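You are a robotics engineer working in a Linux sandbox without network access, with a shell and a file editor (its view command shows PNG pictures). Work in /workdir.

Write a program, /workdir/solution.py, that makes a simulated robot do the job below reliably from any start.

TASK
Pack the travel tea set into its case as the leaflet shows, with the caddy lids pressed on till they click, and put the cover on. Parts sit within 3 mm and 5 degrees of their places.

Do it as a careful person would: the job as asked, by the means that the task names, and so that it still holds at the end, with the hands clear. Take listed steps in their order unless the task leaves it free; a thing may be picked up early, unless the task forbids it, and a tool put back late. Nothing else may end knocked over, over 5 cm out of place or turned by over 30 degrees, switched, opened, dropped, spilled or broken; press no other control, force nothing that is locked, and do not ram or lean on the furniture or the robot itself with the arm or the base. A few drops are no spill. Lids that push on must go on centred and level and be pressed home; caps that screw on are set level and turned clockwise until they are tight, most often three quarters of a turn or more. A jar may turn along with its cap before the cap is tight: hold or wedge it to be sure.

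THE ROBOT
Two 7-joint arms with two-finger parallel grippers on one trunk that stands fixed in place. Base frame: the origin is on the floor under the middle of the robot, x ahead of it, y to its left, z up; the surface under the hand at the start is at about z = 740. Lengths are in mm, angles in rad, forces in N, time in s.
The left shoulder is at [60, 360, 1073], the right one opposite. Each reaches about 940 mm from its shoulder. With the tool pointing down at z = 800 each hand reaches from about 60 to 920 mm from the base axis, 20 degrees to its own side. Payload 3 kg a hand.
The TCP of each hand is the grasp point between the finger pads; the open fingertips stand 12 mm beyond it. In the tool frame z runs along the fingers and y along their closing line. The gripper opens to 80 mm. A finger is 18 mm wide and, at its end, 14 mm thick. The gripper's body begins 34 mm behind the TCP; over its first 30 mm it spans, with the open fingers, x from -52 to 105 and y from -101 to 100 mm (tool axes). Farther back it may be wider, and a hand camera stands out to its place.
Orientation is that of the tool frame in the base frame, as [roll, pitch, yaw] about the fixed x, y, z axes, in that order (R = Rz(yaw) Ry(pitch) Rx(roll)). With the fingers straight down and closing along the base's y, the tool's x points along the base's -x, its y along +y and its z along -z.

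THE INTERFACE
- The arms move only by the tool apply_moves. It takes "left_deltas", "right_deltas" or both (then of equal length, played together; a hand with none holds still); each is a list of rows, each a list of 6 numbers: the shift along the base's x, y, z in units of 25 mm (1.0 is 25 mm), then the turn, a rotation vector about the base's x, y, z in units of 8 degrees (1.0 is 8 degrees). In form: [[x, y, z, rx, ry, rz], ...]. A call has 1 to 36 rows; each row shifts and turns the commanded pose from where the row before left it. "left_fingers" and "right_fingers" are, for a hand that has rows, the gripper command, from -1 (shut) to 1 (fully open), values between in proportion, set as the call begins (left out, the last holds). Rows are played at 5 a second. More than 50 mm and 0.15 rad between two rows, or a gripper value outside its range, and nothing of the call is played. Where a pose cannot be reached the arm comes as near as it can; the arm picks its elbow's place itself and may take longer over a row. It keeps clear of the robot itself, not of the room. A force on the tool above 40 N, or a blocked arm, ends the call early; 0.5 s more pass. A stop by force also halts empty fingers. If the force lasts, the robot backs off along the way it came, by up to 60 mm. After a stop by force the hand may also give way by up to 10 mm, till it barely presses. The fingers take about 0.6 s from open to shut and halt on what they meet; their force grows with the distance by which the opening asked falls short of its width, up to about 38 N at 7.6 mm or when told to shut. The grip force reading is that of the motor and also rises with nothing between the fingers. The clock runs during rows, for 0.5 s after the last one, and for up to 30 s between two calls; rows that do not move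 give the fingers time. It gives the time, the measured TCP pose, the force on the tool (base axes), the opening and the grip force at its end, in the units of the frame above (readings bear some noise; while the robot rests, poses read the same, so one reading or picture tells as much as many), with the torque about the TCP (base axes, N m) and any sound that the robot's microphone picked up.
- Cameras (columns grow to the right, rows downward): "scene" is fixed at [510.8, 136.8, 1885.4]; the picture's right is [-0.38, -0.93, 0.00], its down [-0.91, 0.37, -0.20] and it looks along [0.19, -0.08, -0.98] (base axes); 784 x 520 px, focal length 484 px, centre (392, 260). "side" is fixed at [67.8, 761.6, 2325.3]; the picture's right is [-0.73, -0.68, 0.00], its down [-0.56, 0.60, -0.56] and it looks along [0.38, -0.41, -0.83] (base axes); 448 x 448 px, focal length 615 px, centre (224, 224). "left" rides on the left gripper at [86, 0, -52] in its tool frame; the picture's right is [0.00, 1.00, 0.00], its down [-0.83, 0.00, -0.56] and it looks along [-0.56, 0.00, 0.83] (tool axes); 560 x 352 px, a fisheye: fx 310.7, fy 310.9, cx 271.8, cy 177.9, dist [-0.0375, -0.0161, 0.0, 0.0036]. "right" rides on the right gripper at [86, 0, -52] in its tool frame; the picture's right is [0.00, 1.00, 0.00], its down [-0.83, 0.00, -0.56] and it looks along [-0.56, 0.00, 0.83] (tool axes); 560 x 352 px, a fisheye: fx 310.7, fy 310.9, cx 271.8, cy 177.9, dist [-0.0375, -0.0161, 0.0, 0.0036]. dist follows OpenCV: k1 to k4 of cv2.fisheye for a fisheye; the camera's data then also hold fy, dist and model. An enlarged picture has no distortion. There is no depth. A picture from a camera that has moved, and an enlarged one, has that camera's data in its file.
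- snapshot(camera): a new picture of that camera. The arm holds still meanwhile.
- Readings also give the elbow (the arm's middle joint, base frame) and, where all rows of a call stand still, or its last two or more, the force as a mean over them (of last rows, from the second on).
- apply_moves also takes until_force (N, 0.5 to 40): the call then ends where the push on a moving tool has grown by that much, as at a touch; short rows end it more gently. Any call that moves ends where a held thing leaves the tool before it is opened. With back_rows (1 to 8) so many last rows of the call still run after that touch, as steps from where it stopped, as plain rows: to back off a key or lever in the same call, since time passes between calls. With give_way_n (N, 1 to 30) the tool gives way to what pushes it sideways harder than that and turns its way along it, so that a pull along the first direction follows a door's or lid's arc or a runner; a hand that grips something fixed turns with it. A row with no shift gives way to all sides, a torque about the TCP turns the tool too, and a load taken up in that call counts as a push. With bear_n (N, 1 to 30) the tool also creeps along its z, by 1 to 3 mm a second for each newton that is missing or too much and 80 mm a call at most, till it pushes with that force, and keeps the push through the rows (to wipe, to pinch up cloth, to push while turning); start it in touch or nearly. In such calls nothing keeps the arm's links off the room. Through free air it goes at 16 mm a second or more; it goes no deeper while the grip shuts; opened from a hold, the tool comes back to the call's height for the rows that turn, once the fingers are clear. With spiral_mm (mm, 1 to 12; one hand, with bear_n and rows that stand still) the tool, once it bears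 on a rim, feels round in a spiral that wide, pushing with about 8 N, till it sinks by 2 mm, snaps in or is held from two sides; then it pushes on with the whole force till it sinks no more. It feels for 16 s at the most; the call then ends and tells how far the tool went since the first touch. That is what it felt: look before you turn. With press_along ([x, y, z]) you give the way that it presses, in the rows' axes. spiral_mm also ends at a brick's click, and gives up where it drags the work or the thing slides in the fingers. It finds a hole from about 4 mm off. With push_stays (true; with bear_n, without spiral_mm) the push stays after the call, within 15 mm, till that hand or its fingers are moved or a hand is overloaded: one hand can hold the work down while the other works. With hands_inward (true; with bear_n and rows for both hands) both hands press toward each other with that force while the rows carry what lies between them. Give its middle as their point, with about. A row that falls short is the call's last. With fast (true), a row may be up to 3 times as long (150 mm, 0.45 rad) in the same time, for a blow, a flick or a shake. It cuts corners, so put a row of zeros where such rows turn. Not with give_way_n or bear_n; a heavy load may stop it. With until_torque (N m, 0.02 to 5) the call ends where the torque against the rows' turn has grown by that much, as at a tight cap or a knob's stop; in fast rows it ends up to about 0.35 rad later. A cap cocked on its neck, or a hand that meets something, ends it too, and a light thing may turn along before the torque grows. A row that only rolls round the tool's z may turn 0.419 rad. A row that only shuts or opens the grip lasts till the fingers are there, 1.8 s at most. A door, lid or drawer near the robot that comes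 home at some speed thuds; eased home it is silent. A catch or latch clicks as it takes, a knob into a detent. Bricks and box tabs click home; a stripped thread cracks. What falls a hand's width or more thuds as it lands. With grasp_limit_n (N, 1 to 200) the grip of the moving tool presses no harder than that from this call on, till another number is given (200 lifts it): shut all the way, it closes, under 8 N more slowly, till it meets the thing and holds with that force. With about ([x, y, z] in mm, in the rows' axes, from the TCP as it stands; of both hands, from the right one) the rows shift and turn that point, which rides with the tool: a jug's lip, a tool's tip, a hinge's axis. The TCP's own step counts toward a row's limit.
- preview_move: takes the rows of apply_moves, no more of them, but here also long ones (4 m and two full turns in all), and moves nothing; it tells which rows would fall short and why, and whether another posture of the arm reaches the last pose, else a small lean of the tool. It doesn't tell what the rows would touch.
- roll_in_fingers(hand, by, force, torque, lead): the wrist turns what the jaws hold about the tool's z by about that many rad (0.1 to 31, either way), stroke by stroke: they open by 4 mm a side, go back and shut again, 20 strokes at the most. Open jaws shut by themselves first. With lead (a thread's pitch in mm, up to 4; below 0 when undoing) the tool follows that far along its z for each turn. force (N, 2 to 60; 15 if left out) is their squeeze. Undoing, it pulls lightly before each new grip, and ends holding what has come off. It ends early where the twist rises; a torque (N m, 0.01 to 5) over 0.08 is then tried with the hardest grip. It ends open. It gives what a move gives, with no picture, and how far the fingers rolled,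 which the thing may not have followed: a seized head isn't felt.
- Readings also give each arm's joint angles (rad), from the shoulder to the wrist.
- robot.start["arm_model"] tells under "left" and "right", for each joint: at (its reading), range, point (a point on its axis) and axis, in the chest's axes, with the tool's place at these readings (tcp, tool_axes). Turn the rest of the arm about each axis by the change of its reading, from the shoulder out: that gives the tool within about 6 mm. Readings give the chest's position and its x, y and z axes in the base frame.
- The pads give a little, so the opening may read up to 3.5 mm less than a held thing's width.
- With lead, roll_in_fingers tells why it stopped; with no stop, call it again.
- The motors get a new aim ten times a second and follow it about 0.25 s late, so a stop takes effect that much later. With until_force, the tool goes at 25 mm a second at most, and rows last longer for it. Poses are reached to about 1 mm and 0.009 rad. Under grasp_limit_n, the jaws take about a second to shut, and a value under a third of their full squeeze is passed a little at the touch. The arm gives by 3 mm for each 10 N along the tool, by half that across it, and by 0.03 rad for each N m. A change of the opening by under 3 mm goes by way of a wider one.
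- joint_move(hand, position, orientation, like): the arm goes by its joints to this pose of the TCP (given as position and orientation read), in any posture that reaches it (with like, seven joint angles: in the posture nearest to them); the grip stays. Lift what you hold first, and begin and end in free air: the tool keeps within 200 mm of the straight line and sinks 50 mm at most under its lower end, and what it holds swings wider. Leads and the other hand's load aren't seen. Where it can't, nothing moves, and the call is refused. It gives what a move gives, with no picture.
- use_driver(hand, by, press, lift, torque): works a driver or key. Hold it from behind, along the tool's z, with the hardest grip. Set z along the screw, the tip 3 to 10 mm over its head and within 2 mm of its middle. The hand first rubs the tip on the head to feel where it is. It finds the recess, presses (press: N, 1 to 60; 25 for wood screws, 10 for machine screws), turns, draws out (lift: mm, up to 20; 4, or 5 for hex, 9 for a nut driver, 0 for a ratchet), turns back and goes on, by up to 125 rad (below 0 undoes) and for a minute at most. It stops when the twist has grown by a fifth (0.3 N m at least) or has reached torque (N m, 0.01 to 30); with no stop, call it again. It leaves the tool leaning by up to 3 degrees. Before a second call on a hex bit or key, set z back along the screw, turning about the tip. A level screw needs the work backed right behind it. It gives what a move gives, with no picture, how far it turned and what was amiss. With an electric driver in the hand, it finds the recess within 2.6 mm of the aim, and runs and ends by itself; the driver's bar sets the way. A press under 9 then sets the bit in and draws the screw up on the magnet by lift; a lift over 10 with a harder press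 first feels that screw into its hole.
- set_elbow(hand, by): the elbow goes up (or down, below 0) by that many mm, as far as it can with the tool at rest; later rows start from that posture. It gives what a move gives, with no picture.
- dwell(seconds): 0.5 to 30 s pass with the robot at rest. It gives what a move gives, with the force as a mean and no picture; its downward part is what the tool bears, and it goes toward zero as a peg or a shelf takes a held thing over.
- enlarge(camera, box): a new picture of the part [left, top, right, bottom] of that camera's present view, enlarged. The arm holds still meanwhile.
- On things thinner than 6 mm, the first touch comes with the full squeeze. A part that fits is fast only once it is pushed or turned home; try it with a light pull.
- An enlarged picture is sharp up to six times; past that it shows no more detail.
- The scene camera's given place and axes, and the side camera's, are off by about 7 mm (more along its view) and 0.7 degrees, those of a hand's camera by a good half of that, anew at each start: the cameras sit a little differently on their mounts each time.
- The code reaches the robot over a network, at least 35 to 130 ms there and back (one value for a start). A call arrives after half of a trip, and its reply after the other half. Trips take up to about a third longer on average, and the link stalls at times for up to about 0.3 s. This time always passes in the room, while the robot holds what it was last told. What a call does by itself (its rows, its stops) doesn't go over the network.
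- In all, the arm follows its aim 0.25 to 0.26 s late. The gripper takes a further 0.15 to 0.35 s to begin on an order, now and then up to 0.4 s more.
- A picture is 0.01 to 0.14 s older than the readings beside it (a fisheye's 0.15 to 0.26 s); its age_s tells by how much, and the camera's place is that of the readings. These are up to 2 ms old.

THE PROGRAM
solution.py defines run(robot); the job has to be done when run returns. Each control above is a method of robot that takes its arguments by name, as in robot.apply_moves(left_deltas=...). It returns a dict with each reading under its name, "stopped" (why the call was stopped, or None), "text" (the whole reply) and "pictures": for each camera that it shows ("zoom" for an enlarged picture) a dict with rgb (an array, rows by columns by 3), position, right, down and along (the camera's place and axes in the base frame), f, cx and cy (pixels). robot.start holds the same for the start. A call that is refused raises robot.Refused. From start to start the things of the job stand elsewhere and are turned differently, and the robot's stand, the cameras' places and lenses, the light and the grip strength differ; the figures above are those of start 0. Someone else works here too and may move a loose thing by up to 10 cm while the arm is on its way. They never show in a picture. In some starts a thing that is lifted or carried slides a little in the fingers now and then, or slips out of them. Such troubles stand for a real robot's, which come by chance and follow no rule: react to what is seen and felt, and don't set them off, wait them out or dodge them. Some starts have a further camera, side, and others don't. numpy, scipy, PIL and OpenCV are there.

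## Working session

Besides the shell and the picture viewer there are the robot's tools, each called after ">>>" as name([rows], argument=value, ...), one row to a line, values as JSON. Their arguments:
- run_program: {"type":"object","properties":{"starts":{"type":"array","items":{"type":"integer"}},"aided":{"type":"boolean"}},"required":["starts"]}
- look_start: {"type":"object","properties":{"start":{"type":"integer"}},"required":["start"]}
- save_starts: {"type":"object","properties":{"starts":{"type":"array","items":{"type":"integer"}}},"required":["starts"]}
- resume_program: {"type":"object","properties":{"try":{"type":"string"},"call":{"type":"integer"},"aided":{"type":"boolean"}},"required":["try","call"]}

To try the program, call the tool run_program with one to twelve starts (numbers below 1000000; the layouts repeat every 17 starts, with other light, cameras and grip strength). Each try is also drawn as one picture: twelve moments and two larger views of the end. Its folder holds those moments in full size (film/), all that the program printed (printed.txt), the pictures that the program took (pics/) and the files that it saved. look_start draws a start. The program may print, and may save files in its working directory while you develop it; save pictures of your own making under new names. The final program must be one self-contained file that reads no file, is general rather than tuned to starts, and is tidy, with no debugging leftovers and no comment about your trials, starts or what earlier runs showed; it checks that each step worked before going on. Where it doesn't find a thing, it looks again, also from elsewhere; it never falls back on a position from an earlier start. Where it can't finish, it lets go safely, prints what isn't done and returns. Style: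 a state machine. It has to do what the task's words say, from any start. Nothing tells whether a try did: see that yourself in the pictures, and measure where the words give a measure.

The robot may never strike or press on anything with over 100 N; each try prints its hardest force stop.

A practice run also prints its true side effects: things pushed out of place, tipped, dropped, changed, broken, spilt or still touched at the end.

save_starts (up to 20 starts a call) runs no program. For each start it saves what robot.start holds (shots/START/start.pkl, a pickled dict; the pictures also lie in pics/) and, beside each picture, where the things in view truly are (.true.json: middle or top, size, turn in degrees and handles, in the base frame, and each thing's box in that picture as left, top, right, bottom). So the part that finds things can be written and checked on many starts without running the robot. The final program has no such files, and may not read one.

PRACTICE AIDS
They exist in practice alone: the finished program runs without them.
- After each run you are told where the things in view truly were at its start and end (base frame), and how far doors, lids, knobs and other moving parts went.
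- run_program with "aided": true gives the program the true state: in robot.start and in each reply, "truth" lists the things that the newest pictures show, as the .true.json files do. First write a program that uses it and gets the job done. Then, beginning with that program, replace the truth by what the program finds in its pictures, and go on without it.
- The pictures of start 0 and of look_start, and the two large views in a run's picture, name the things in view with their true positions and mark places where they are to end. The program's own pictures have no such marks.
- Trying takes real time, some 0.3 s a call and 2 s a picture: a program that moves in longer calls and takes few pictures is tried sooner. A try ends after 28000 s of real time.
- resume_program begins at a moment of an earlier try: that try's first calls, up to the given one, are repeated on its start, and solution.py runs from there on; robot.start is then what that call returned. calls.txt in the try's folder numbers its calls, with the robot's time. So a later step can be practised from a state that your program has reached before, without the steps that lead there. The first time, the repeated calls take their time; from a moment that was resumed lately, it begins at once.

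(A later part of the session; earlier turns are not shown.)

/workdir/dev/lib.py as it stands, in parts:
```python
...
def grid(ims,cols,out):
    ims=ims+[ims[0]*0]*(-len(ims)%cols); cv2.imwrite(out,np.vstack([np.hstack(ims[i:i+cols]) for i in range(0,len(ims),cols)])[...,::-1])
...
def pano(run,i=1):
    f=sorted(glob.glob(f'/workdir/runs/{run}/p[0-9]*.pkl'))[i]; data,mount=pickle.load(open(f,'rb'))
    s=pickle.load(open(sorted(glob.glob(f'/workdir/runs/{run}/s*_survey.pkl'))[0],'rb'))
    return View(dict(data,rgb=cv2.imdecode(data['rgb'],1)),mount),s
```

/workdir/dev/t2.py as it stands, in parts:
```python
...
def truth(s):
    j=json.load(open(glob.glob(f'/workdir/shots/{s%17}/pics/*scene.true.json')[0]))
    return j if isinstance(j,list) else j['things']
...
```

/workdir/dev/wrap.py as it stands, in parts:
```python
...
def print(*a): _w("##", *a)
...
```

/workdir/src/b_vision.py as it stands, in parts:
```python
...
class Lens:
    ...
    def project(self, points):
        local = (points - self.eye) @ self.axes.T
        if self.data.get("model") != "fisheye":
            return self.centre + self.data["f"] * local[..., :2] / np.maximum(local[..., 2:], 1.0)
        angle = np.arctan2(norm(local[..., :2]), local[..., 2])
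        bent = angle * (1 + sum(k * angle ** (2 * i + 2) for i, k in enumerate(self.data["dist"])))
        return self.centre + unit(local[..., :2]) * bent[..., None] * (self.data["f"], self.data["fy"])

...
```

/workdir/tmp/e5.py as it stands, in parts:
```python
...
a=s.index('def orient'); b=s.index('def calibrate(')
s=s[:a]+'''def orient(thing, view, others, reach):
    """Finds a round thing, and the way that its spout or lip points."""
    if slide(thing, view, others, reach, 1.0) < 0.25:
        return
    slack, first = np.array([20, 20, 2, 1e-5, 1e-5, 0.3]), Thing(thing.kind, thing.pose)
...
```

```bash
cd /workdir && grep -m1 -B6 -A14 'held thing left' runs/018_start19/log.txt | cut -c1-260; echo; grep -B3 -A3 'carry: the' runs/018_start32/log.txt | cut -c1-200; grep -h -i -B1 -A3 'left the tool' runs/018_start19/texts.txt runs/018_start32/texts.txt | cut -c1-200 | head -30; python - <<'E'
import ast
T=[ast.literal_eval(l) for l in open('/workdir/runs/018_start19/truth.txt')]
print([x for x in T[-1][1] if 'scoop' in x['name']])
T=[ast.literal_eval(l) for l in open('/workdir/runs/018_start33/truth.txt')]
print([x for x in T[-1][1] if 'teapot' in x['name']])
E
for s in 24 30; do grep -A9 -m1 -E 'not found: teapot lid|approach: the scoop' runs/018_start$s/log.txt | cut -c1-200; done
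```

```text
  c39 t103.0 r n2 d[ -0.3  -0.1 -27.6] -> [ 705.1 -459.9  773.1] ytl[23.  -0.1 -0. ] F[0.7 0.6 1.6] w41.9 g0.0   
  c40 t104.2 r n3 d[ 0.2 -0.3 -9.8] -> [ 704.6 -459.6  763.5] ytl[23.6  0.   0. ] F[0.1 1.1 0.4] w41.9 g0.0 {'until_force': 7.0}  
  c41 t105.2 r n2 d[ 0.7 -0.6 -0.2] -> [ 705.4 -460.2  764.7] ytl[23.5 -0.1 -0. ] F[ 0.5 -0.2  0.3] w41.9 g0.0   
  c42 t106.2 r n2 d[-0.1  0.  -1.4] -> [ 705.3 -460.3  763.4] ytl[23.6  0.   0. ] F[0.3 0.  0.5] w41.9 g0.0   
  c43 t109.0 r n6 d[0. 0. 0.] -> [ 705.3 -460.3  763.4] ytl[23.6  0.   0. ] F[-0.9  0.2  0.2] w27.2 g17.8 {'grasp_limit_n': 20.0, 'right_fingers': -1.0}  
CARRY scoop
  c44 t115.1 r n24 d[ 59.5 438.3  50. ] -> [765.1 -21.7 813.1] ytl[92.  -0.2  0. ] F[-0.1  0.1 -0.5] w0.0 g23.7  STOP row 24 (right hand): the held thing left the tool; the commanded  
## carry: the right arm stopped in row 24 (right hand): the held thing left the tool; the commanded pose is now the measured one
RECOVER scoop
  c45 t117.1 r n4 d[0. 0. 0.] -> [765.1 -21.6 813.1] ytl[92.  -0.2  0. ] F[ 0.5 -0.7  0.1] w33.1 g0.0 {'right_fingers': -0.17500000000000004}  
  c46 t118.3 r n3 d[  0.   0. -10.] -> [764.6 -21.8 802.6] ytl[92.  -0.2  0. ] F[ 0.4  1.7 -0.4] w33.1 g0.1   
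  c47 t119.9 r n5 d[ 0.  0. 60.] -> [763.9 -21.4 863.8] ytl[92.  -0.2  0. ] F[0.8 0.6 0.6] w33.1 g0.0   
SURVEY scoop
  c48 t124.1 r n18 d[-353.8 -408.6  169.2] -> [ 413.  -432.4 1033.8] ytl[-0.1  0.1  0.2] F[ 0.1 -0.5 -0.1] w80.2 g0.1 {'right_fingers': 1.0}  
  f003_survey_case cNone ok=True m0.94 at[770.6 -51.9 740.3] yaw-88.31 lean0.0 moved[ 0. -0.  0.] [-0. -0. -0.] free[-0.  -0.1  0.2] [-0. -0. -0.] m0.94>0.94
  c55 t142.6 l n11 d[255.1 -50.1  -5.5] -> [ 664.6  378.8 1027. ] ytl[ 1.7 14.9  0. ] F[ 0.   0.8 -0.4] w79.7 g0.0   
  c57 t146.7 l n8 d[140.6 -36.5 -10.9] -> [ 805.4  342.5 1015.6] ytl[-1.3  7.  -0. ] F[-0.2 -0.1  1.1] w79.7 g0.0   
  c59 t152.1 l n13 d[-395.3   87.5   17.4] -> [ 408.3  427.1 1033.4] ytl[-0.   0.3 -0.2] F[0.2 0.1 0. ] w79.7 g0.0 {'left_fingers': 1.0}  
  cover [912.3 264.8 740.3] 91 m0.86; teapot [ 938.8 -233.4  740.3] -77 m0.90; strainer [ 823.2 -442.2  740.3] 0 m0.84; infuser [ 903.8 -393.2  740.3] -0 m0.79; cup [752.6 327.9 740.3] -0 m0.90; blue caddy [ 717.2 -354.8  740.3] 0 m0.78; cup [675.3 338.8 740.3
CHOOSE scoop
## choose: no way to take the scoop

  c130 t274.8 l n6 d[0. 0. 0.] -> [745.2 317.7 778.2] ytl[-22.6   0.2  -0.1] F[ 0.5  0.8 -0.6] w52.7 g17.3 {'grasp_limit_n': 20.0, 'left_fingers': -1.0}  
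CARRY upper cup 2
  c131 t277.0 l n21 d[ -11.8 -345.5   60.3] -> [741.7 270.5 849. ] ytl[-27.    0.    0.1] F[ 0.5 -1.  -0.4] w33.0 g0.0  STOP row 7 (left hand): the held thing left the tool; the commanded po 
## carry: the left arm stopped in row 7 (left hand): the held thing left the tool; the commanded pose is now the measured one
RECOVER upper cup 2
  c132 t278.8 l n4 d[0. 0. 0.] -> [741.7 272.7 849. ] ytl[-26.9  -0.    0. ] F[0.3 0.  0.2] w57.5 g0.0 {'left_fingers': 0.44999999999999996}  
  c133 t280.5 l n5 d[  0.    0.  -31.8] -> [742.1 272.6 816.7] ytl[-26.9  -0.    0. ] F[ 0.7 -0.8 -0.7] w57.5 g0.0   
--
  c212 t426.8 r n6 d[0. 0. 0.] -> [ 728.8 -272.8  783.7] ytl[37.5 -8.  -0. ] F[ 0.   0.6 -0.4] w43.6 g17.2 {'grasp_limit_n': 20.0, 'right_fingers': -1.0}  
CARRY red caddy
  c213 t429.4 r n11 d[101.6 103.1  50.1] -> [ 815.3 -183.7  833.4] ytl[40.8 -7.7  0.3] F[ 0.   1.  -0.4] w20.1 g0.0  STOP row 10 (right hand): the held thing left the tool; the commanded  
## carry: the right arm stopped in row 10 (right hand): the held thing left the tool; the commanded pose is now the measured one
RECOVER red caddy
  c214 t431.7 r n4 d[0. 0. 0.] -> [ 815.5 -186.6  833.7] ytl[41.  -7.7  0.5] F[-0.6 -0.4  0.7] w48.6 g0.1 {'right_fingers': 0.2250000000000001}  
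  c215 t433.0 r n3 d[ 0.   0.  10.5] -> [ 814.8 -186.3  845.6] ytl[41.  -7.7  0.5] F[ 0.2  0.7 -0.2] w48.6 g0.0   
--- c44 [0.157, 1.19, 0.546, 0.96, -0.564, 1.117, -0.958]
stopped in row 24 (right hand): the held thing left the tool; the commanded pose is now the measured one
--- c105 [-0.101, 1.468, 0.585, 0.705, -1.108, 0.504, -2.477]
stopped in row 2 (right hand): the held thing left the tool; the commanded pose is now the measured one
--
--- c131 [0.101, 0.695, 0.033, 1.644, -0.03, 0.803, -0.325]
stopped in row 7 (left hand): the held thing left the tool; the commanded pose is now the measured one
--- c201 [-0.248, 0.967, 0.661, 1.534, -0.707, 0.89, -0.199]
stopped in row 8 (right hand): the force on the tool changed by as much as was asked; the commanded pose now lies on the row's line, as far along as the tool got
--- c213 [-0.208, 1.077, 0.642, 1.225, -0.616, 0.913, -0.232]
stopped in row 10 (right hand): the held thing left the tool; the commanded pose is now the measured one
--- c254 [-0.204, 0.892, 0.604, 1.553, -0.607, 0.892, -0.234]
heard: snap
--- c272 [-0.103, 1.148, 0.569, 1.068, -0.555, 0.941, -0.281]
[{'name': 'tea scoop', 'centre': [765.0, -28.0, 782.0], 'size': [110.0, 28.0, 18.0], 'yaw': 91.0, 'tilt': 4, 'foot_top_z': [769.0, 794.0]}]
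[{'name': 'small teapot', 'centre': [933.0, -384.0, 773.0], 'size': [116.0, 63.0, 50.0], 'yaw': -48.0, 'tilt': 54, 'foot_top_z': [705.0, 840.0]}, {'name': 'small teapot lid', 'centre': [813.0, -246.0, 753.0], 'size': [49.0, 49.0, 26.0], 'yaw': -93.0, 'tilt': 0, 'foot_top_z': [740.0, 766.0]}]
## survey: not found: teapot lid
RECOVER 
SURVEY 
  f071_survey_case cNone ok=True m0.95 at[773.9 -58.5 740.4] yaw-97.53 lean0.0 moved[-0. -0.  0.] [-0.  0. -0.] free[-0.1 -0.   0.1] [-0.1  0.2 -0. ] m0.95>0.95
  c304 t602.3 l n11 d[255.6 -52.8  -7.7] -> [ 664.8  377.7 1025.7] ytl[ 1.5 15.1 -0.1] F[ 0.2  0.5 -0.8] w80.0 g0.0   
  c306 t605.3 l n8 d[140.4 -35.4  -9.4] -> [ 805.8  341.1 1016.9] ytl[-1.3  7.1  0.2] F[-0.6 -0.2 -0.9] w80.0 g0.1   
  c308 t608.9 l n11 d[ -62.2 -240.7   -7.9] -> [ 744.1  100.7 1009.7] ytl[-20.4   2.8  -0.1] F[-0.4 -0.2  0.2] w80.0 g0.1   
  c310 t613.3 l n15 d[-334.1  329.3   23.1] -> [ 408.6  429.8 1033.1] ytl[-0.3 -0.1 -0.3] F[-0.4  0.1  0.3] w80.0 g0.1 {'left_fingers': 1.0}  
  c311 t616.1 r n11 d[254.9  50.7  -6. ] -> [ 664.  -380.5 1026. ] ytl[-1.9 14.6 -0.1] F[ 0.  -0.5 -0.6] w80.0 g0.2   
  c313 t619.1 r n8 d[141.2  38.2  -9.7] -> [ 806.1 -340.9 1015.3] ytl[ 1.3  7.1 -0.3] F[ 0.   0.  -0.6] w80.0 g0.2   
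## approach: the scoop is not where it was
RECOVER scoop
  c35 t102.5 r n5 d[ 0.  0. 60.] -> [ 708.8 -470.6  863.6] ytl[18.3  0.1 -0. ] F[-0.1 -0.6 -0.5] w41.7 g0.1   
SURVEY scoop
  c36 t105.4 r n12 d[-298.8   40.8  169.4] -> [ 409.3 -429.5 1031.9] ytl[-0.1 -0.4  0.1] F[ 0.   0.4 -0.4] w80.0 g0.0 {'right_fingers': 1.0}  
  f003_survey_case cNone ok=True m1.00 at[723.2 -62.6 740.3] yaw-81.95 lean0.0 moved[ 0. -0.  0.] [ 0. -0.  0.] free[0. 0. 0.] [ 0.  -0.1  0. ] m1.00>1.00
  teapot [ 911.3 -251.6  740.3] -83 m0.93; cover [924.5 249.7 740.3] 90 m0.74; strainer [ 809.2 -470.1  740.3] -0 m0.86; pitcher [ 802.4 -358.6  740.3] -73 m0.85; infuser [ 936.3 -427.8  740.3] -0 m0.
CHOOSE scoop
  plan right scoop at[ 709.  -470.5  740.3] to[714.  -33.6 769.3] cost0.5 LIFT grasp[ 0.  0. 23.] open42.0 cpu0.3
APPROACH scoop
```

```bash
cd /workdir && cat > tmp/x.py <<'E'
exec(open('/workdir/dev/lib.py').read())
ims=[]
for run,i,p in (('018_start19',2,(765,-28,780)),('018_start24',-1,(850,-260,750)),('018_start33',-1,(925,-400,760))):
    v,s=pano(run,i); c=v.project(np.array(p,float)); ims.append(cv2.warpAffine(v.data['rgb'],np.array([[2.2,0,250-2.2*c[0]],[0,2.2,250-2.2*c[1]]]),(500,500),flags=cv2.INTER_CUBIC))
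grid(ims,3,'tmp/a.png')
E
python tmp/x.py
```

```text
(no output)
```

View /workdir/tmp/a.png

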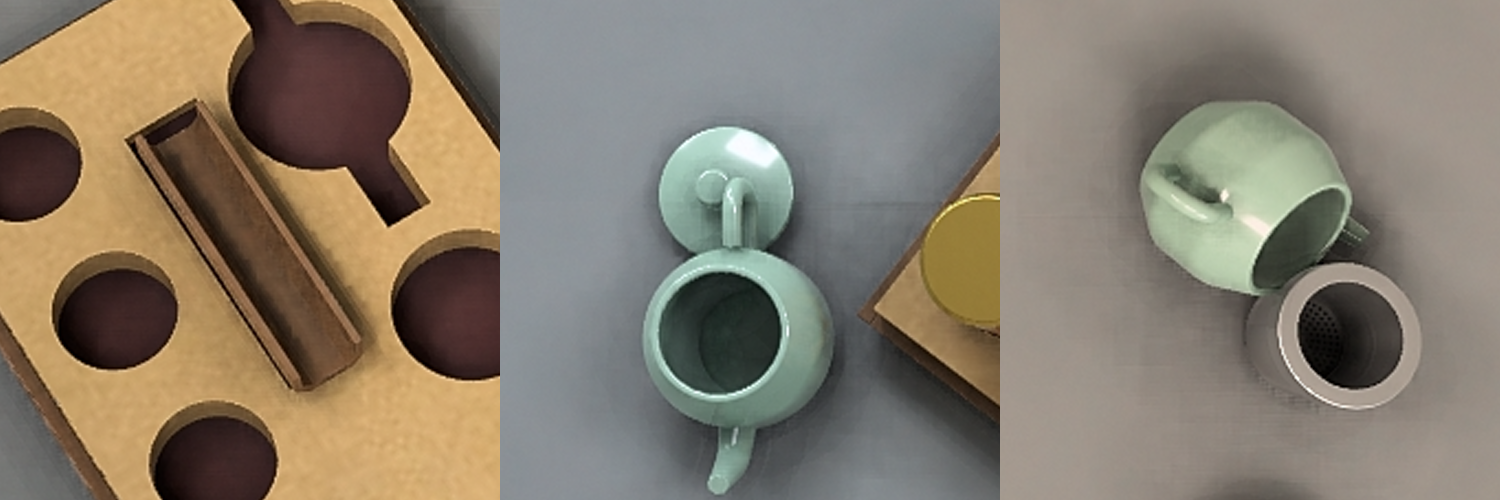

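```bash
cd /workdir && wc -l src/*.py && cat src/a_shapes.py
```

```text
  429 src/a_shapes.py
  235 src/b_vision.py
  142 src/c_search.py
  227 src/d_robot.py
  167 src/e_plan.py
  606 src/f_job.py
 1806 total
"""Packs the travel tea set into its case in the leaflet's order and puts the cover on.

Lengths are in mm and angles in rad. A pose is a 4 x 4 matrix in the base frame.
Every thing has a 3-D model that is fitted to the edges in the pictures.
"""
from dataclasses import dataclass
from enum import Enum, auto
from functools import cached_property
from itertools import islice

import cv2
import numpy as np
from scipy.optimize import least_squares, linear_sum_assignment
from scipy.spatial.transform import Rotation

DEG = np.pi / 180
UP = np.array([0.0, 0.0, 1.0])


# ---------------------------------------------------------------- poses

def rot(vector):
    return Rotation.from_rotvec(vector).as_matrix()


def rotvec(matrix):
    return Rotation.from_matrix(matrix).as_rotvec()


def make_pose(position=(0, 0, 0), matrix=np.eye(3)):
    pose = np.eye(4)
    pose[:3, :3], pose[:3, 3] = matrix, position
    return pose


def upright(x, y, z, yaw=0.0):
    return make_pose((x, y, z), rot(UP * yaw))


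def shifted(pose, shift):
    return make_pose(pose[:3, 3] + shift, pose[:3, :3])


def nudged(pose, step):
    """The pose shifted by step[:3] and turned about its own origin by step[3:] (base axes)."""
    return make_pose(pose[:3, 3] + step[:3], rot(step[3:]) @ pose[:3, :3])


def difference(pose, origin):
    """The step that nudges origin onto pose."""
    return np.r_[pose[:3, 3] - origin[:3, 3], rotvec(pose[:3, :3] @ origin[:3, :3].T)]


def inverse(pose):
    return np.linalg.inv(pose)


def carry(pose, points):
    return points @ pose[:3, :3].T + pose[:3, 3]


def norm(vectors):
    return np.linalg.norm(vectors, axis=-1)


def unit(vectors):
    return vectors / (norm(vectors)[..., None] + 1e-12)


def wrap(angle, period=2 * np.pi):
    return (angle + period / 2) % period - period / 2


def yaw_of(pose):
    return np.arctan2(pose[1, 0] - pose[0, 1], pose[0, 0] + pose[1, 1])


def lean_of(pose):
    return np.arccos(np.clip(pose[2, 2], -1, 1))


def heading(angle):
    return np.stack([np.cos(angle), np.sin(angle), np.zeros_like(angle)], -1)


def along(corners, spacing):
    """Evenly spread points on a polyline, with their tangents."""
    corners = np.asarray(corners, float)
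    points, tangents = [], []
    for a, b in zip(corners[:-1], corners[1:]):
        count = max(1, round(norm(b - a) / spacing))
        points.append(a + (np.arange(count)[:, None] + 0.5) / count * (b - a))
        tangents.append(np.tile(unit(b - a), (count, 1)))
    return np.vstack(points), np.vstack(tangents)


def joined(pairs):
    return tuple(np.vstack(column) for column in zip(*pairs))


def circle(x, y, z, radius, spacing):
    angle = np.linspace(0, 2 * np.pi, max(12, round(2 * np.pi * radius / spacing)), endpoint=False)
    return radius * heading(angle) + (x, y, z), heading(angle + np.pi / 2)


def rectangle(x0, x1, y0, y1, z, spacing):
    return along([(x0, y0, z), (x1, y0, z), (x1, y1, z), (x0, y1, z), (x0, y0, z)], spacing)


# ---------------------------------------------------------------- solids
# A solid gives its signed distance, points on its skin, and the edges seen from an eye point.

class Section:
    """A polygon with a table of its signed distances."""
    CELL, MARGIN = 0.25, 6.0

    def __init__(self, corners):
        self.corners = np.array(corners, float)
        self.low = self.corners.min(0) - self.MARGIN
        self.high = self.corners.max(0) + self.MARGIN
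        columns, rows = np.rint((self.high - self.low) / self.CELL).astype(int) + 1
        mask = np.zeros((rows, columns), np.uint8)
        cv2.fillPoly(mask, [np.rint((self.corners - self.low) / self.CELL).astype(np.int32)], 1)
        outside, inside = (cv2.distanceTransform(m, cv2.DIST_L2, 5) for m in (1 - mask, mask))
        self.table = (outside - np.maximum(inside - 1, 0)) * self.CELL

    def distance(self, a, b):
        ca, cb = np.clip(a, self.low[0], self.high[0]), np.clip(b, self.low[1], self.high[1])
        rows = np.rint((cb - self.low[1]) / self.CELL).astype(int)
        columns = np.rint((ca - self.low[0]) / self.CELL).astype(int)
        return self.table[rows, columns] + np.maximum(abs(a - ca), abs(b - cb))


class Lathe:
    """A profile of (radius, height) turned about z; it starts and ends on the axis, from below."""

    def __init__(self, profile, creases):
        self.profile, self.creases = np.array(profile, float), creases
        self.section = Section(np.vstack([self.profile, self.profile[::-1] * (-1, 1)]))
        self.normals = unit(np.diff(self.profile, axis=0))[:, ::-1] * (1, -1)

    def distance(self, points):
        return self.section.distance(np.hypot(points[..., 0], points[..., 1]), points[..., 2])

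    def skin(self, spacing):
        rings = np.vstack([along(self.profile, spacing)[0], self.profile[1:-1]])
        return np.vstack([circle(0, 0, z, r, spacing)[0] for r, z in rings])

    def edges(self, eye):
        found = []
        for i, (r, z) in enumerate(self.profile[1:-1], 1):
            points, tangents = circle(0, 0, z, r, 2.5)
            sight = eye - points
            outward = (sight[:, :2] * points[:, :2]).sum(1) / r
            below, above = (nr * outward + nz * sight[:, 2] > 0 for nr, nz in self.normals[i - 1:i + 1])
            keep = (below != above) | (below & (i in self.creases))
            found.append((points[keep], tangents[keep]))
        for (r0, z0), (r1, z1), (nr, nz) in zip(self.profile, self.profile[1:], self.normals):
            cosine = (nr * r0 + nz * (z0 - eye[2])) / (nr * np.hypot(eye[0], eye[1]) + 1e-9)
            if abs(cosine) < 1 and abs(z1 - z0) > 2.5:
                for angle in np.arctan2(eye[1], eye[0]) + np.arccos(cosine) * np.array([-1, 1]):
                    found.append(along([r0 * heading(angle) + UP * z0, r1 * heading(angle) + UP * z1], 2.5))
        return joined(found)


class LippedLathe(Lathe):
    """A lathe whose rim is drawn out to a pouring lip toward +x."""

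    def _drawn_out(self, points, sign=1):
        angle = np.arctan2(points[..., 1], points[..., 0])
        share = np.clip(1 + (points[..., 2] - self.profile[:, 1].max()) / 18, 0, 1)
        return points + sign * (4.1 * share * np.exp(-(angle / 0.19) ** 2))[..., None] * heading(angle)

    def distance(self, points):
        return super().distance(self._drawn_out(points, -1))

    def skin(self, spacing):
        return self._drawn_out(super().skin(spacing))

    def edges(self, eye):
        points, tangents = super().edges(eye)
        return self._drawn_out(points), unit(self._drawn_out(points + 0.1 * tangents) - self._drawn_out(points))


class Tube:
    """A round bar along knots of (x, z, radius) in the plane y = 0."""

    def __init__(self, knots, has_mouth=False):
        self.knots, self.has_mouth = np.array([(x, 0, z, r) for x, z, r in knots], float), has_mouth

    def distance(self, points):
        nearest = np.inf
        for a, b in zip(self.knots, self.knots[1:]):
            run = b[:3] - a[:3]
            share = np.clip((points - a[:3]) @ run / (run @ run), 0, 1)
            gap = norm(points - a[:3] - share[..., None] * run) - a[3] - share * (b[3] - a[3])
            nearest = np.minimum(nearest, gap)
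        return nearest

    def skin(self, spacing):
        spine, tangents = along(self.knots, spacing)
        across = np.cross(unit(tangents[:, :3]), (0, 1, 0))
        angles = np.arange(0, 2 * np.pi, min(spacing / self.knots[:, 3].max(), 1.0))
        return np.vstack([spine[:, :3] + spine[:, 3:] * (np.cos(a) * across + (0, np.sin(a), 0)) for a in angles])

    def edges(self, eye):
        spine, tangents = along(self.knots, 2.0)
        middle, radius, tangents = spine[:, :3], spine[:, 3:], unit(tangents[:, :3])
        side = np.cross(tangents, unit(eye - middle))
        keep = norm(side) > 0.4
        flanks = [((middle + sign * radius * unit(side))[keep], tangents[keep]) for sign in (-1, 1)]
        axes = np.array([np.cross((0, 1, 0), tangents[-1]), (0, 1, 0), tangents[-1]])
        mouth, run = circle(0, 0, 0, radius[-1, 0], 2.0)
        return joined(flanks + [(self.knots[-1, :3] + mouth @ axes, run @ axes)] * self.has_mouth)


class Bar:
    """A section of (y, z) drawn out along x."""

    def __init__(self, corners, half_length, creases):
        self.section, self.half = Section(corners), half_length
        self.ring = np.array(corners + corners[:1], float)
        lines = [along([(-half_length, *corners[i]), (half_length, *corners[i])], 5.0) for i in creases]
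        ends = [along(np.c_[np.full(len(self.ring), x), self.ring], 2.0) for x in (-half_length, half_length)]
        self.lines = joined(lines + ends)

    def distance(self, points):
        return np.maximum(self.section.distance(points[..., 1], points[..., 2]), abs(points[..., 0]) - self.half)

    def skin(self, spacing):
        ring = np.vstack([along(self.ring, spacing)[0], self.ring])
        places = np.linspace(-self.half, self.half, round(2 * self.half / spacing) + 1)
        return np.vstack([np.c_[np.full(len(ring), x), ring] for x in places])

    def edges(self, eye):
        return self.lines


class Block:
    """A box between two corners, with the edges that are to be looked for."""

    def __init__(self, low, high, lines=(np.empty((0, 3)), np.empty((0, 3)))):
        self.low, self.high, self.lines = np.minimum(low, high), np.maximum(low, high), lines

    def distance(self, points):
        return np.maximum(self.low - points, points - self.high).max(-1)

    def skin(self, spacing):
        ticks = [np.linspace(a, b, int(np.ceil((b - a) / spacing)) + 1) for a, b in zip(self.low, self.high)]
        faces = [[t[[0, -1]] if i == k else t for i, t in enumerate(ticks)] for k in range(3)]
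        return np.vstack([np.stack(np.meshgrid(*face), -1).reshape(-1, 3) for face in faces])

    def edges(self, eye):
        return self.lines


class Hood(Block):
    """A box that is open below."""

    def skin(self, spacing):
        points = super().skin(spacing)
        return points[(points[:, 2] > self.low[2]) | (abs(points[:, :2]) == self.high[:2]).any(1)]


# ---------------------------------------------------------------- the tea set

CASE_TOP, CASE_RIM, POCKET_FLOOR, SLOT_FLOOR, COVER_TOP = 36.0, 26.0, 18.0, 29.0, 80.5
POCKETS = {"cup 1": (-98, -56, 22), "cup 2": (-32, -56, 22), "cup 3": (34, -56, 22),
           "blue": (103, -50, 23), "red": (103, 50, 23), "pitcher": (34, 50, 28), "teapot": (-66, 50, 33)}
SCOOP_SLOT, TEAPOT_SLOT = (-86, 26, -20, 10), (-126, -6, 41, 59)


def depth_in_pockets(points):
    """How far points of the case's frame lie inside the outline of a pocket (below 0: outside all)."""
    x, y = points[..., 0], points[..., 1]
    depths = [r - np.hypot(x - px, y - py) for px, py, r in POCKETS.values()]
    depths += [np.minimum.reduce([x - x0, x1 - x, y - y0, y1 - y]) for x0, x1, y0, y1 in (SCOOP_SLOT, TEAPOT_SLOT)]
    return np.max(depths, 0)


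class Insert(Block):
    """The case's cork insert with its pockets."""

    def __init__(self):
        outlines = [circle(x, y, CASE_TOP, r, 5.0) for x, y, r in POCKETS.values()]
        outlines += [rectangle(*box, CASE_TOP, 5.0) for box in (SCOOP_SLOT, TEAPOT_SLOT, (-135, 135, -90, 90))]
        points, tangents = joined(outlines)
        keep = depth_in_pockets(points) < 0.1
        super().__init__((-135, -90, POCKET_FLOOR), (135, 90, CASE_TOP), (points[keep], tangents[keep]))

    def distance(self, points):
        return np.maximum(super().distance(points), depth_in_pockets(points))

    def skin(self, spacing):
        points = super().skin(spacing)
        return points[depth_in_pockets(points) < 0]


@dataclass(eq=False)
class Kind:
    """A sort of thing. Its frame stands in the middle of its foot, z up."""
    name: str
    colour: str
    solids: list
    period: float = 0.0     # the turn about z after which it looks the same; 0 for a round thing
    rims: tuple = ()        # (radius, height) of the circles that it shows from above
    width: float = 0.0      # between the pads
    grips: tuple = ()       # (height of the fingertips, offset of the pads from its axis, cost)
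    tugs: tuple = ()        # like grips, but good only for sliding it along the table
    spread: float = 5.0     # by how much the fingers open to leave it
    across: bool = False    # the pads must close along its y
    squeeze: float = 20.0
    hold: tuple = (0, 0, 0, 0)      # x, y, z and turn of the frame in which the grips are given

    def distance(self, points):
        return np.min([solid.distance(points) for solid in self.solids], 0)

    def edges(self, eye):
        return joined([solid.edges(eye) for solid in self.solids])

    @cached_property
    def fine_skin(self):
        return np.vstack([solid.skin(1.3) for solid in self.solids])

    @cached_property
    def skin(self):
        spacing = 4.0 if self.radius < 100 else 12.0
        return np.vstack([solid.skin(spacing) for solid in self.solids])

    @cached_property
    def radius(self):
        return max(norm(solid.skin(6.0)[:, :2]).max() for solid in self.solids)

    @cached_property
    def height(self):
        return max(solid.skin(6.0)[:, 2].max() for solid in self.solids)


def caddy(colour):
    body = Lathe([(0, 0), (20, 0), (22, 2), (22, 50), (20, 50), (20, 57.3), (18.4, 59), (0, 59)], (4,))
    return Kind(colour + " caddy", colour, [body], rims=((20, 57.3),), width=44,
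                grips=((30, 0, 0), (37, 0, 1)))


CASE = Kind("case", "cork", [Insert(), Block((-141, -96, 0), (141, 96, POCKET_FLOOR))]
            + [Block((x, -96, 0), (x * 141 / 135, 96, CASE_RIM)) for x in (-135, 135)]
            + [Block((-141, y, 0), (141, y * 96 / 90, CASE_RIM)) for y in (-90, 90)], 2 * np.pi,
            width=25, tugs=((24, 0, 0), (28, 0, 2)), spread=15.0, across=True, squeeze=30.0,
            hold=(1, -56, 0, np.pi / 2))
COVER = Kind("cover", "wood", [
    Hood((-141, -96, 0), (141, 96, COVER_TOP), joined(
        [rectangle(-141, 141, -96, 96, z, 7.0) for z in (0, COVER_TOP)]
        + [along([(x, y, 0), (x, y, COVER_TOP)], 7.0) for x in (-141, 141) for y in (-96, 96)])),
    Tube([(-50, COVER_TOP, 6), (-50, 98, 6), (-46.5, 106.5, 6), (-38, 110, 6),
          (38, 110, 6), (46.5, 106.5, 6), (50, 98, 6), (50, COVER_TOP, 6)])],
    np.pi, width=12, grips=((101, 0, 0),), spread=20.0, across=True, squeeze=200.0)
SCOOP = Kind("scoop", "wood", [
    Bar([(-8.7, 0), (8.7, 0), (14, 5.4), (14, 17.8), (11, 17.8), (11, 7.7), (7.3, 3.4), (-7.3, 3.4), (-11, 7.7),
         (-11, 17.8), (-14, 17.8), (-14, 5.4)], 55, (2, 3, 4, 9, 10, 11))],
    np.pi, width=28, across=True,
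    grips=((11, 0, 0), (12.5, 0, 1), (11, 12, 0.5), (11, 24, 1.2), (11, 34, 2.2), (11, 44, 4)))
CUP = Kind("cup", "green", [
    Lathe([(0, 0), (12.1, 0), (13.3, 1), (26.3, 30.9), (25.7, 32), (24.3, 32), (23.9, 31.1), (13.9, 9.3), (0, 9.3)],
          (7,))],
    rims=((26.3, 31.5),), width=53, grips=((23, 0, 0), (25, 0, 1)))
BLUE_CADDY, RED_CADDY = caddy("blue"), caddy("red")
CADDY_LID = Kind("caddy lid", "gold", [
    Lathe([(0, 9.5), (20.3, 9.5), (20.3, 0), (23, 0), (23, 12.2), (21.5, 14.4), (0, 14.4)], (5,))],
    rims=((23, 12.2),), width=46, grips=((2.5, 0, 0), (4, 0, 1)), squeeze=30.0)
PITCHER = Kind("pitcher", "green", [
    LippedLathe([(0, 0), (24, 0), (27, 2.8), (27, 57.1), (26.3, 58), (24.5, 58), (24, 57.1), (24, 5.2), (0, 5.2)],
                (7,))],
    2 * np.pi, rims=((27, 57.5), (24.3, 57.5)), width=54, grips=((30, 0, 0), (38, 0, 1)))
TEAPOT = Kind("teapot", "green", [
    Lathe([(0, 0), (22, 0), (31.7, 14.2), (31.7, 33.5), (24.2, 49.2), (22.7, 50.2), (21.4, 49.1), (29.5, 33),
           (29.5, 14), (21, 3), (0, 3)], (6,)),
    Tube([(-30, 36.5, 3.3), (-44, 39.3, 3.3), (-50.6, 37.8, 3.3), (-54.2, 31, 3.3), (-53.4, 23, 3.3),
          (-48.1, 17.2, 3.3), (-32, 14.7, 3.3)]),
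    Tube([(32, 22.3, 6.4), (41.1, 25.8, 5.8), (44.7, 28.9, 5.5), (53.3, 46.8, 3.5)], True)],
    2 * np.pi, rims=((21.5, 49.2),), width=64, squeeze=30.0,
    grips=((22.5, 0, 0), (25, 0, 1), (22.5, 5, 1.5), (27, 0, 3), (13, 0, 0), (13, 6, 1)),
    tugs=((44, 0, 1), (44, 4, 2), (44, 8, 3), (10, 16, 3), (10, 22, 6)))
STRAINER = Kind("strainer", "steel", [
    Lathe([(0, 0), (14.5, 0), (23, 13), (23, 17.6), (28.7, 17.6), (28.7, 26.6), (21, 26.6), (21, 14), (13.4, 2.4),
           (0, 2.4)], (4, 5, 6, 8))],
    rims=((28.7, 26.6), (21, 26.6)), width=57.6, grips=((16, 0, 0), (19.5, 0, 1)))
INFUSER = Kind("infuser", "steel", [
    Lathe([(0, 0), (16.5, 0), (20, 5), (20, 34.3), (24.1, 34.3), (24.1, 43.3), (17.8, 43.3), (17.8, 2), (0, 2)],
          (4, 5, 6))],
    rims=((24.1, 43.3), (17.8, 43.3)), width=48.2, grips=((35.5, 0, 0), (37, 0, 1)))
TEAPOT_LID = Kind("teapot lid", "green", [
    Lathe([(0, 0), (15, 0), (16.5, 2), (16.5, 6), (24.3, 6), (24.3, 8.8), (6, 14.5), (7, 17), (7, 24.4), (5.8, 25.6),
           (0, 25.6)], ())],
    rims=((24.3, 7.5),), width=14, grips=((16.5, 0, 0), (18, 0, 1)))


@dataclass(eq=False)
class Thing:
    kind: Kind
    pose: np.ndarray
    match: float = 0.0      # the share of its edges that the last fit found
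    edges_seen: int = 0     # how many points of its edges that fit had in view

    @property
    def position(self):
        return self.pose[:3, 3]

    @property
    def middle(self):
        return carry(self.pose, UP * self.kind.height / 2)

    def distance(self, points):
        return self.kind.distance(carry(inverse(self.pose), points))

    def skin(self):
        return carry(self.pose, self.kind.skin)


def fingers(opening):
    """Both fingers in the tool frame, each as a pad and two steps of its shank."""
    half = opening / 2
    steps = ((9, 0, 14.5, 12, -6), (10, 0, 21, -6, -14), (11, 0, 26.5, -14, -34))
    return [Block((-x, side * (half + inner), z0), (x, side * (half + outer), z1))
            for side in (-1, 1) for x, inner, outer, z0, z1 in steps]


HAND_BODY = [Block((-19, -103, -34), (19, 103, -60)), Block((-26, -103, -60), (26, 103, -105)),
             Block((-52, -17, -43), (-27, 17, -86)), Block((26, -16, -70), (76, 16, -100)),
             Block((74, -16, -46), (109, 16, -85)), Block((-48, -48, -105), (48, 48, -200))]
```

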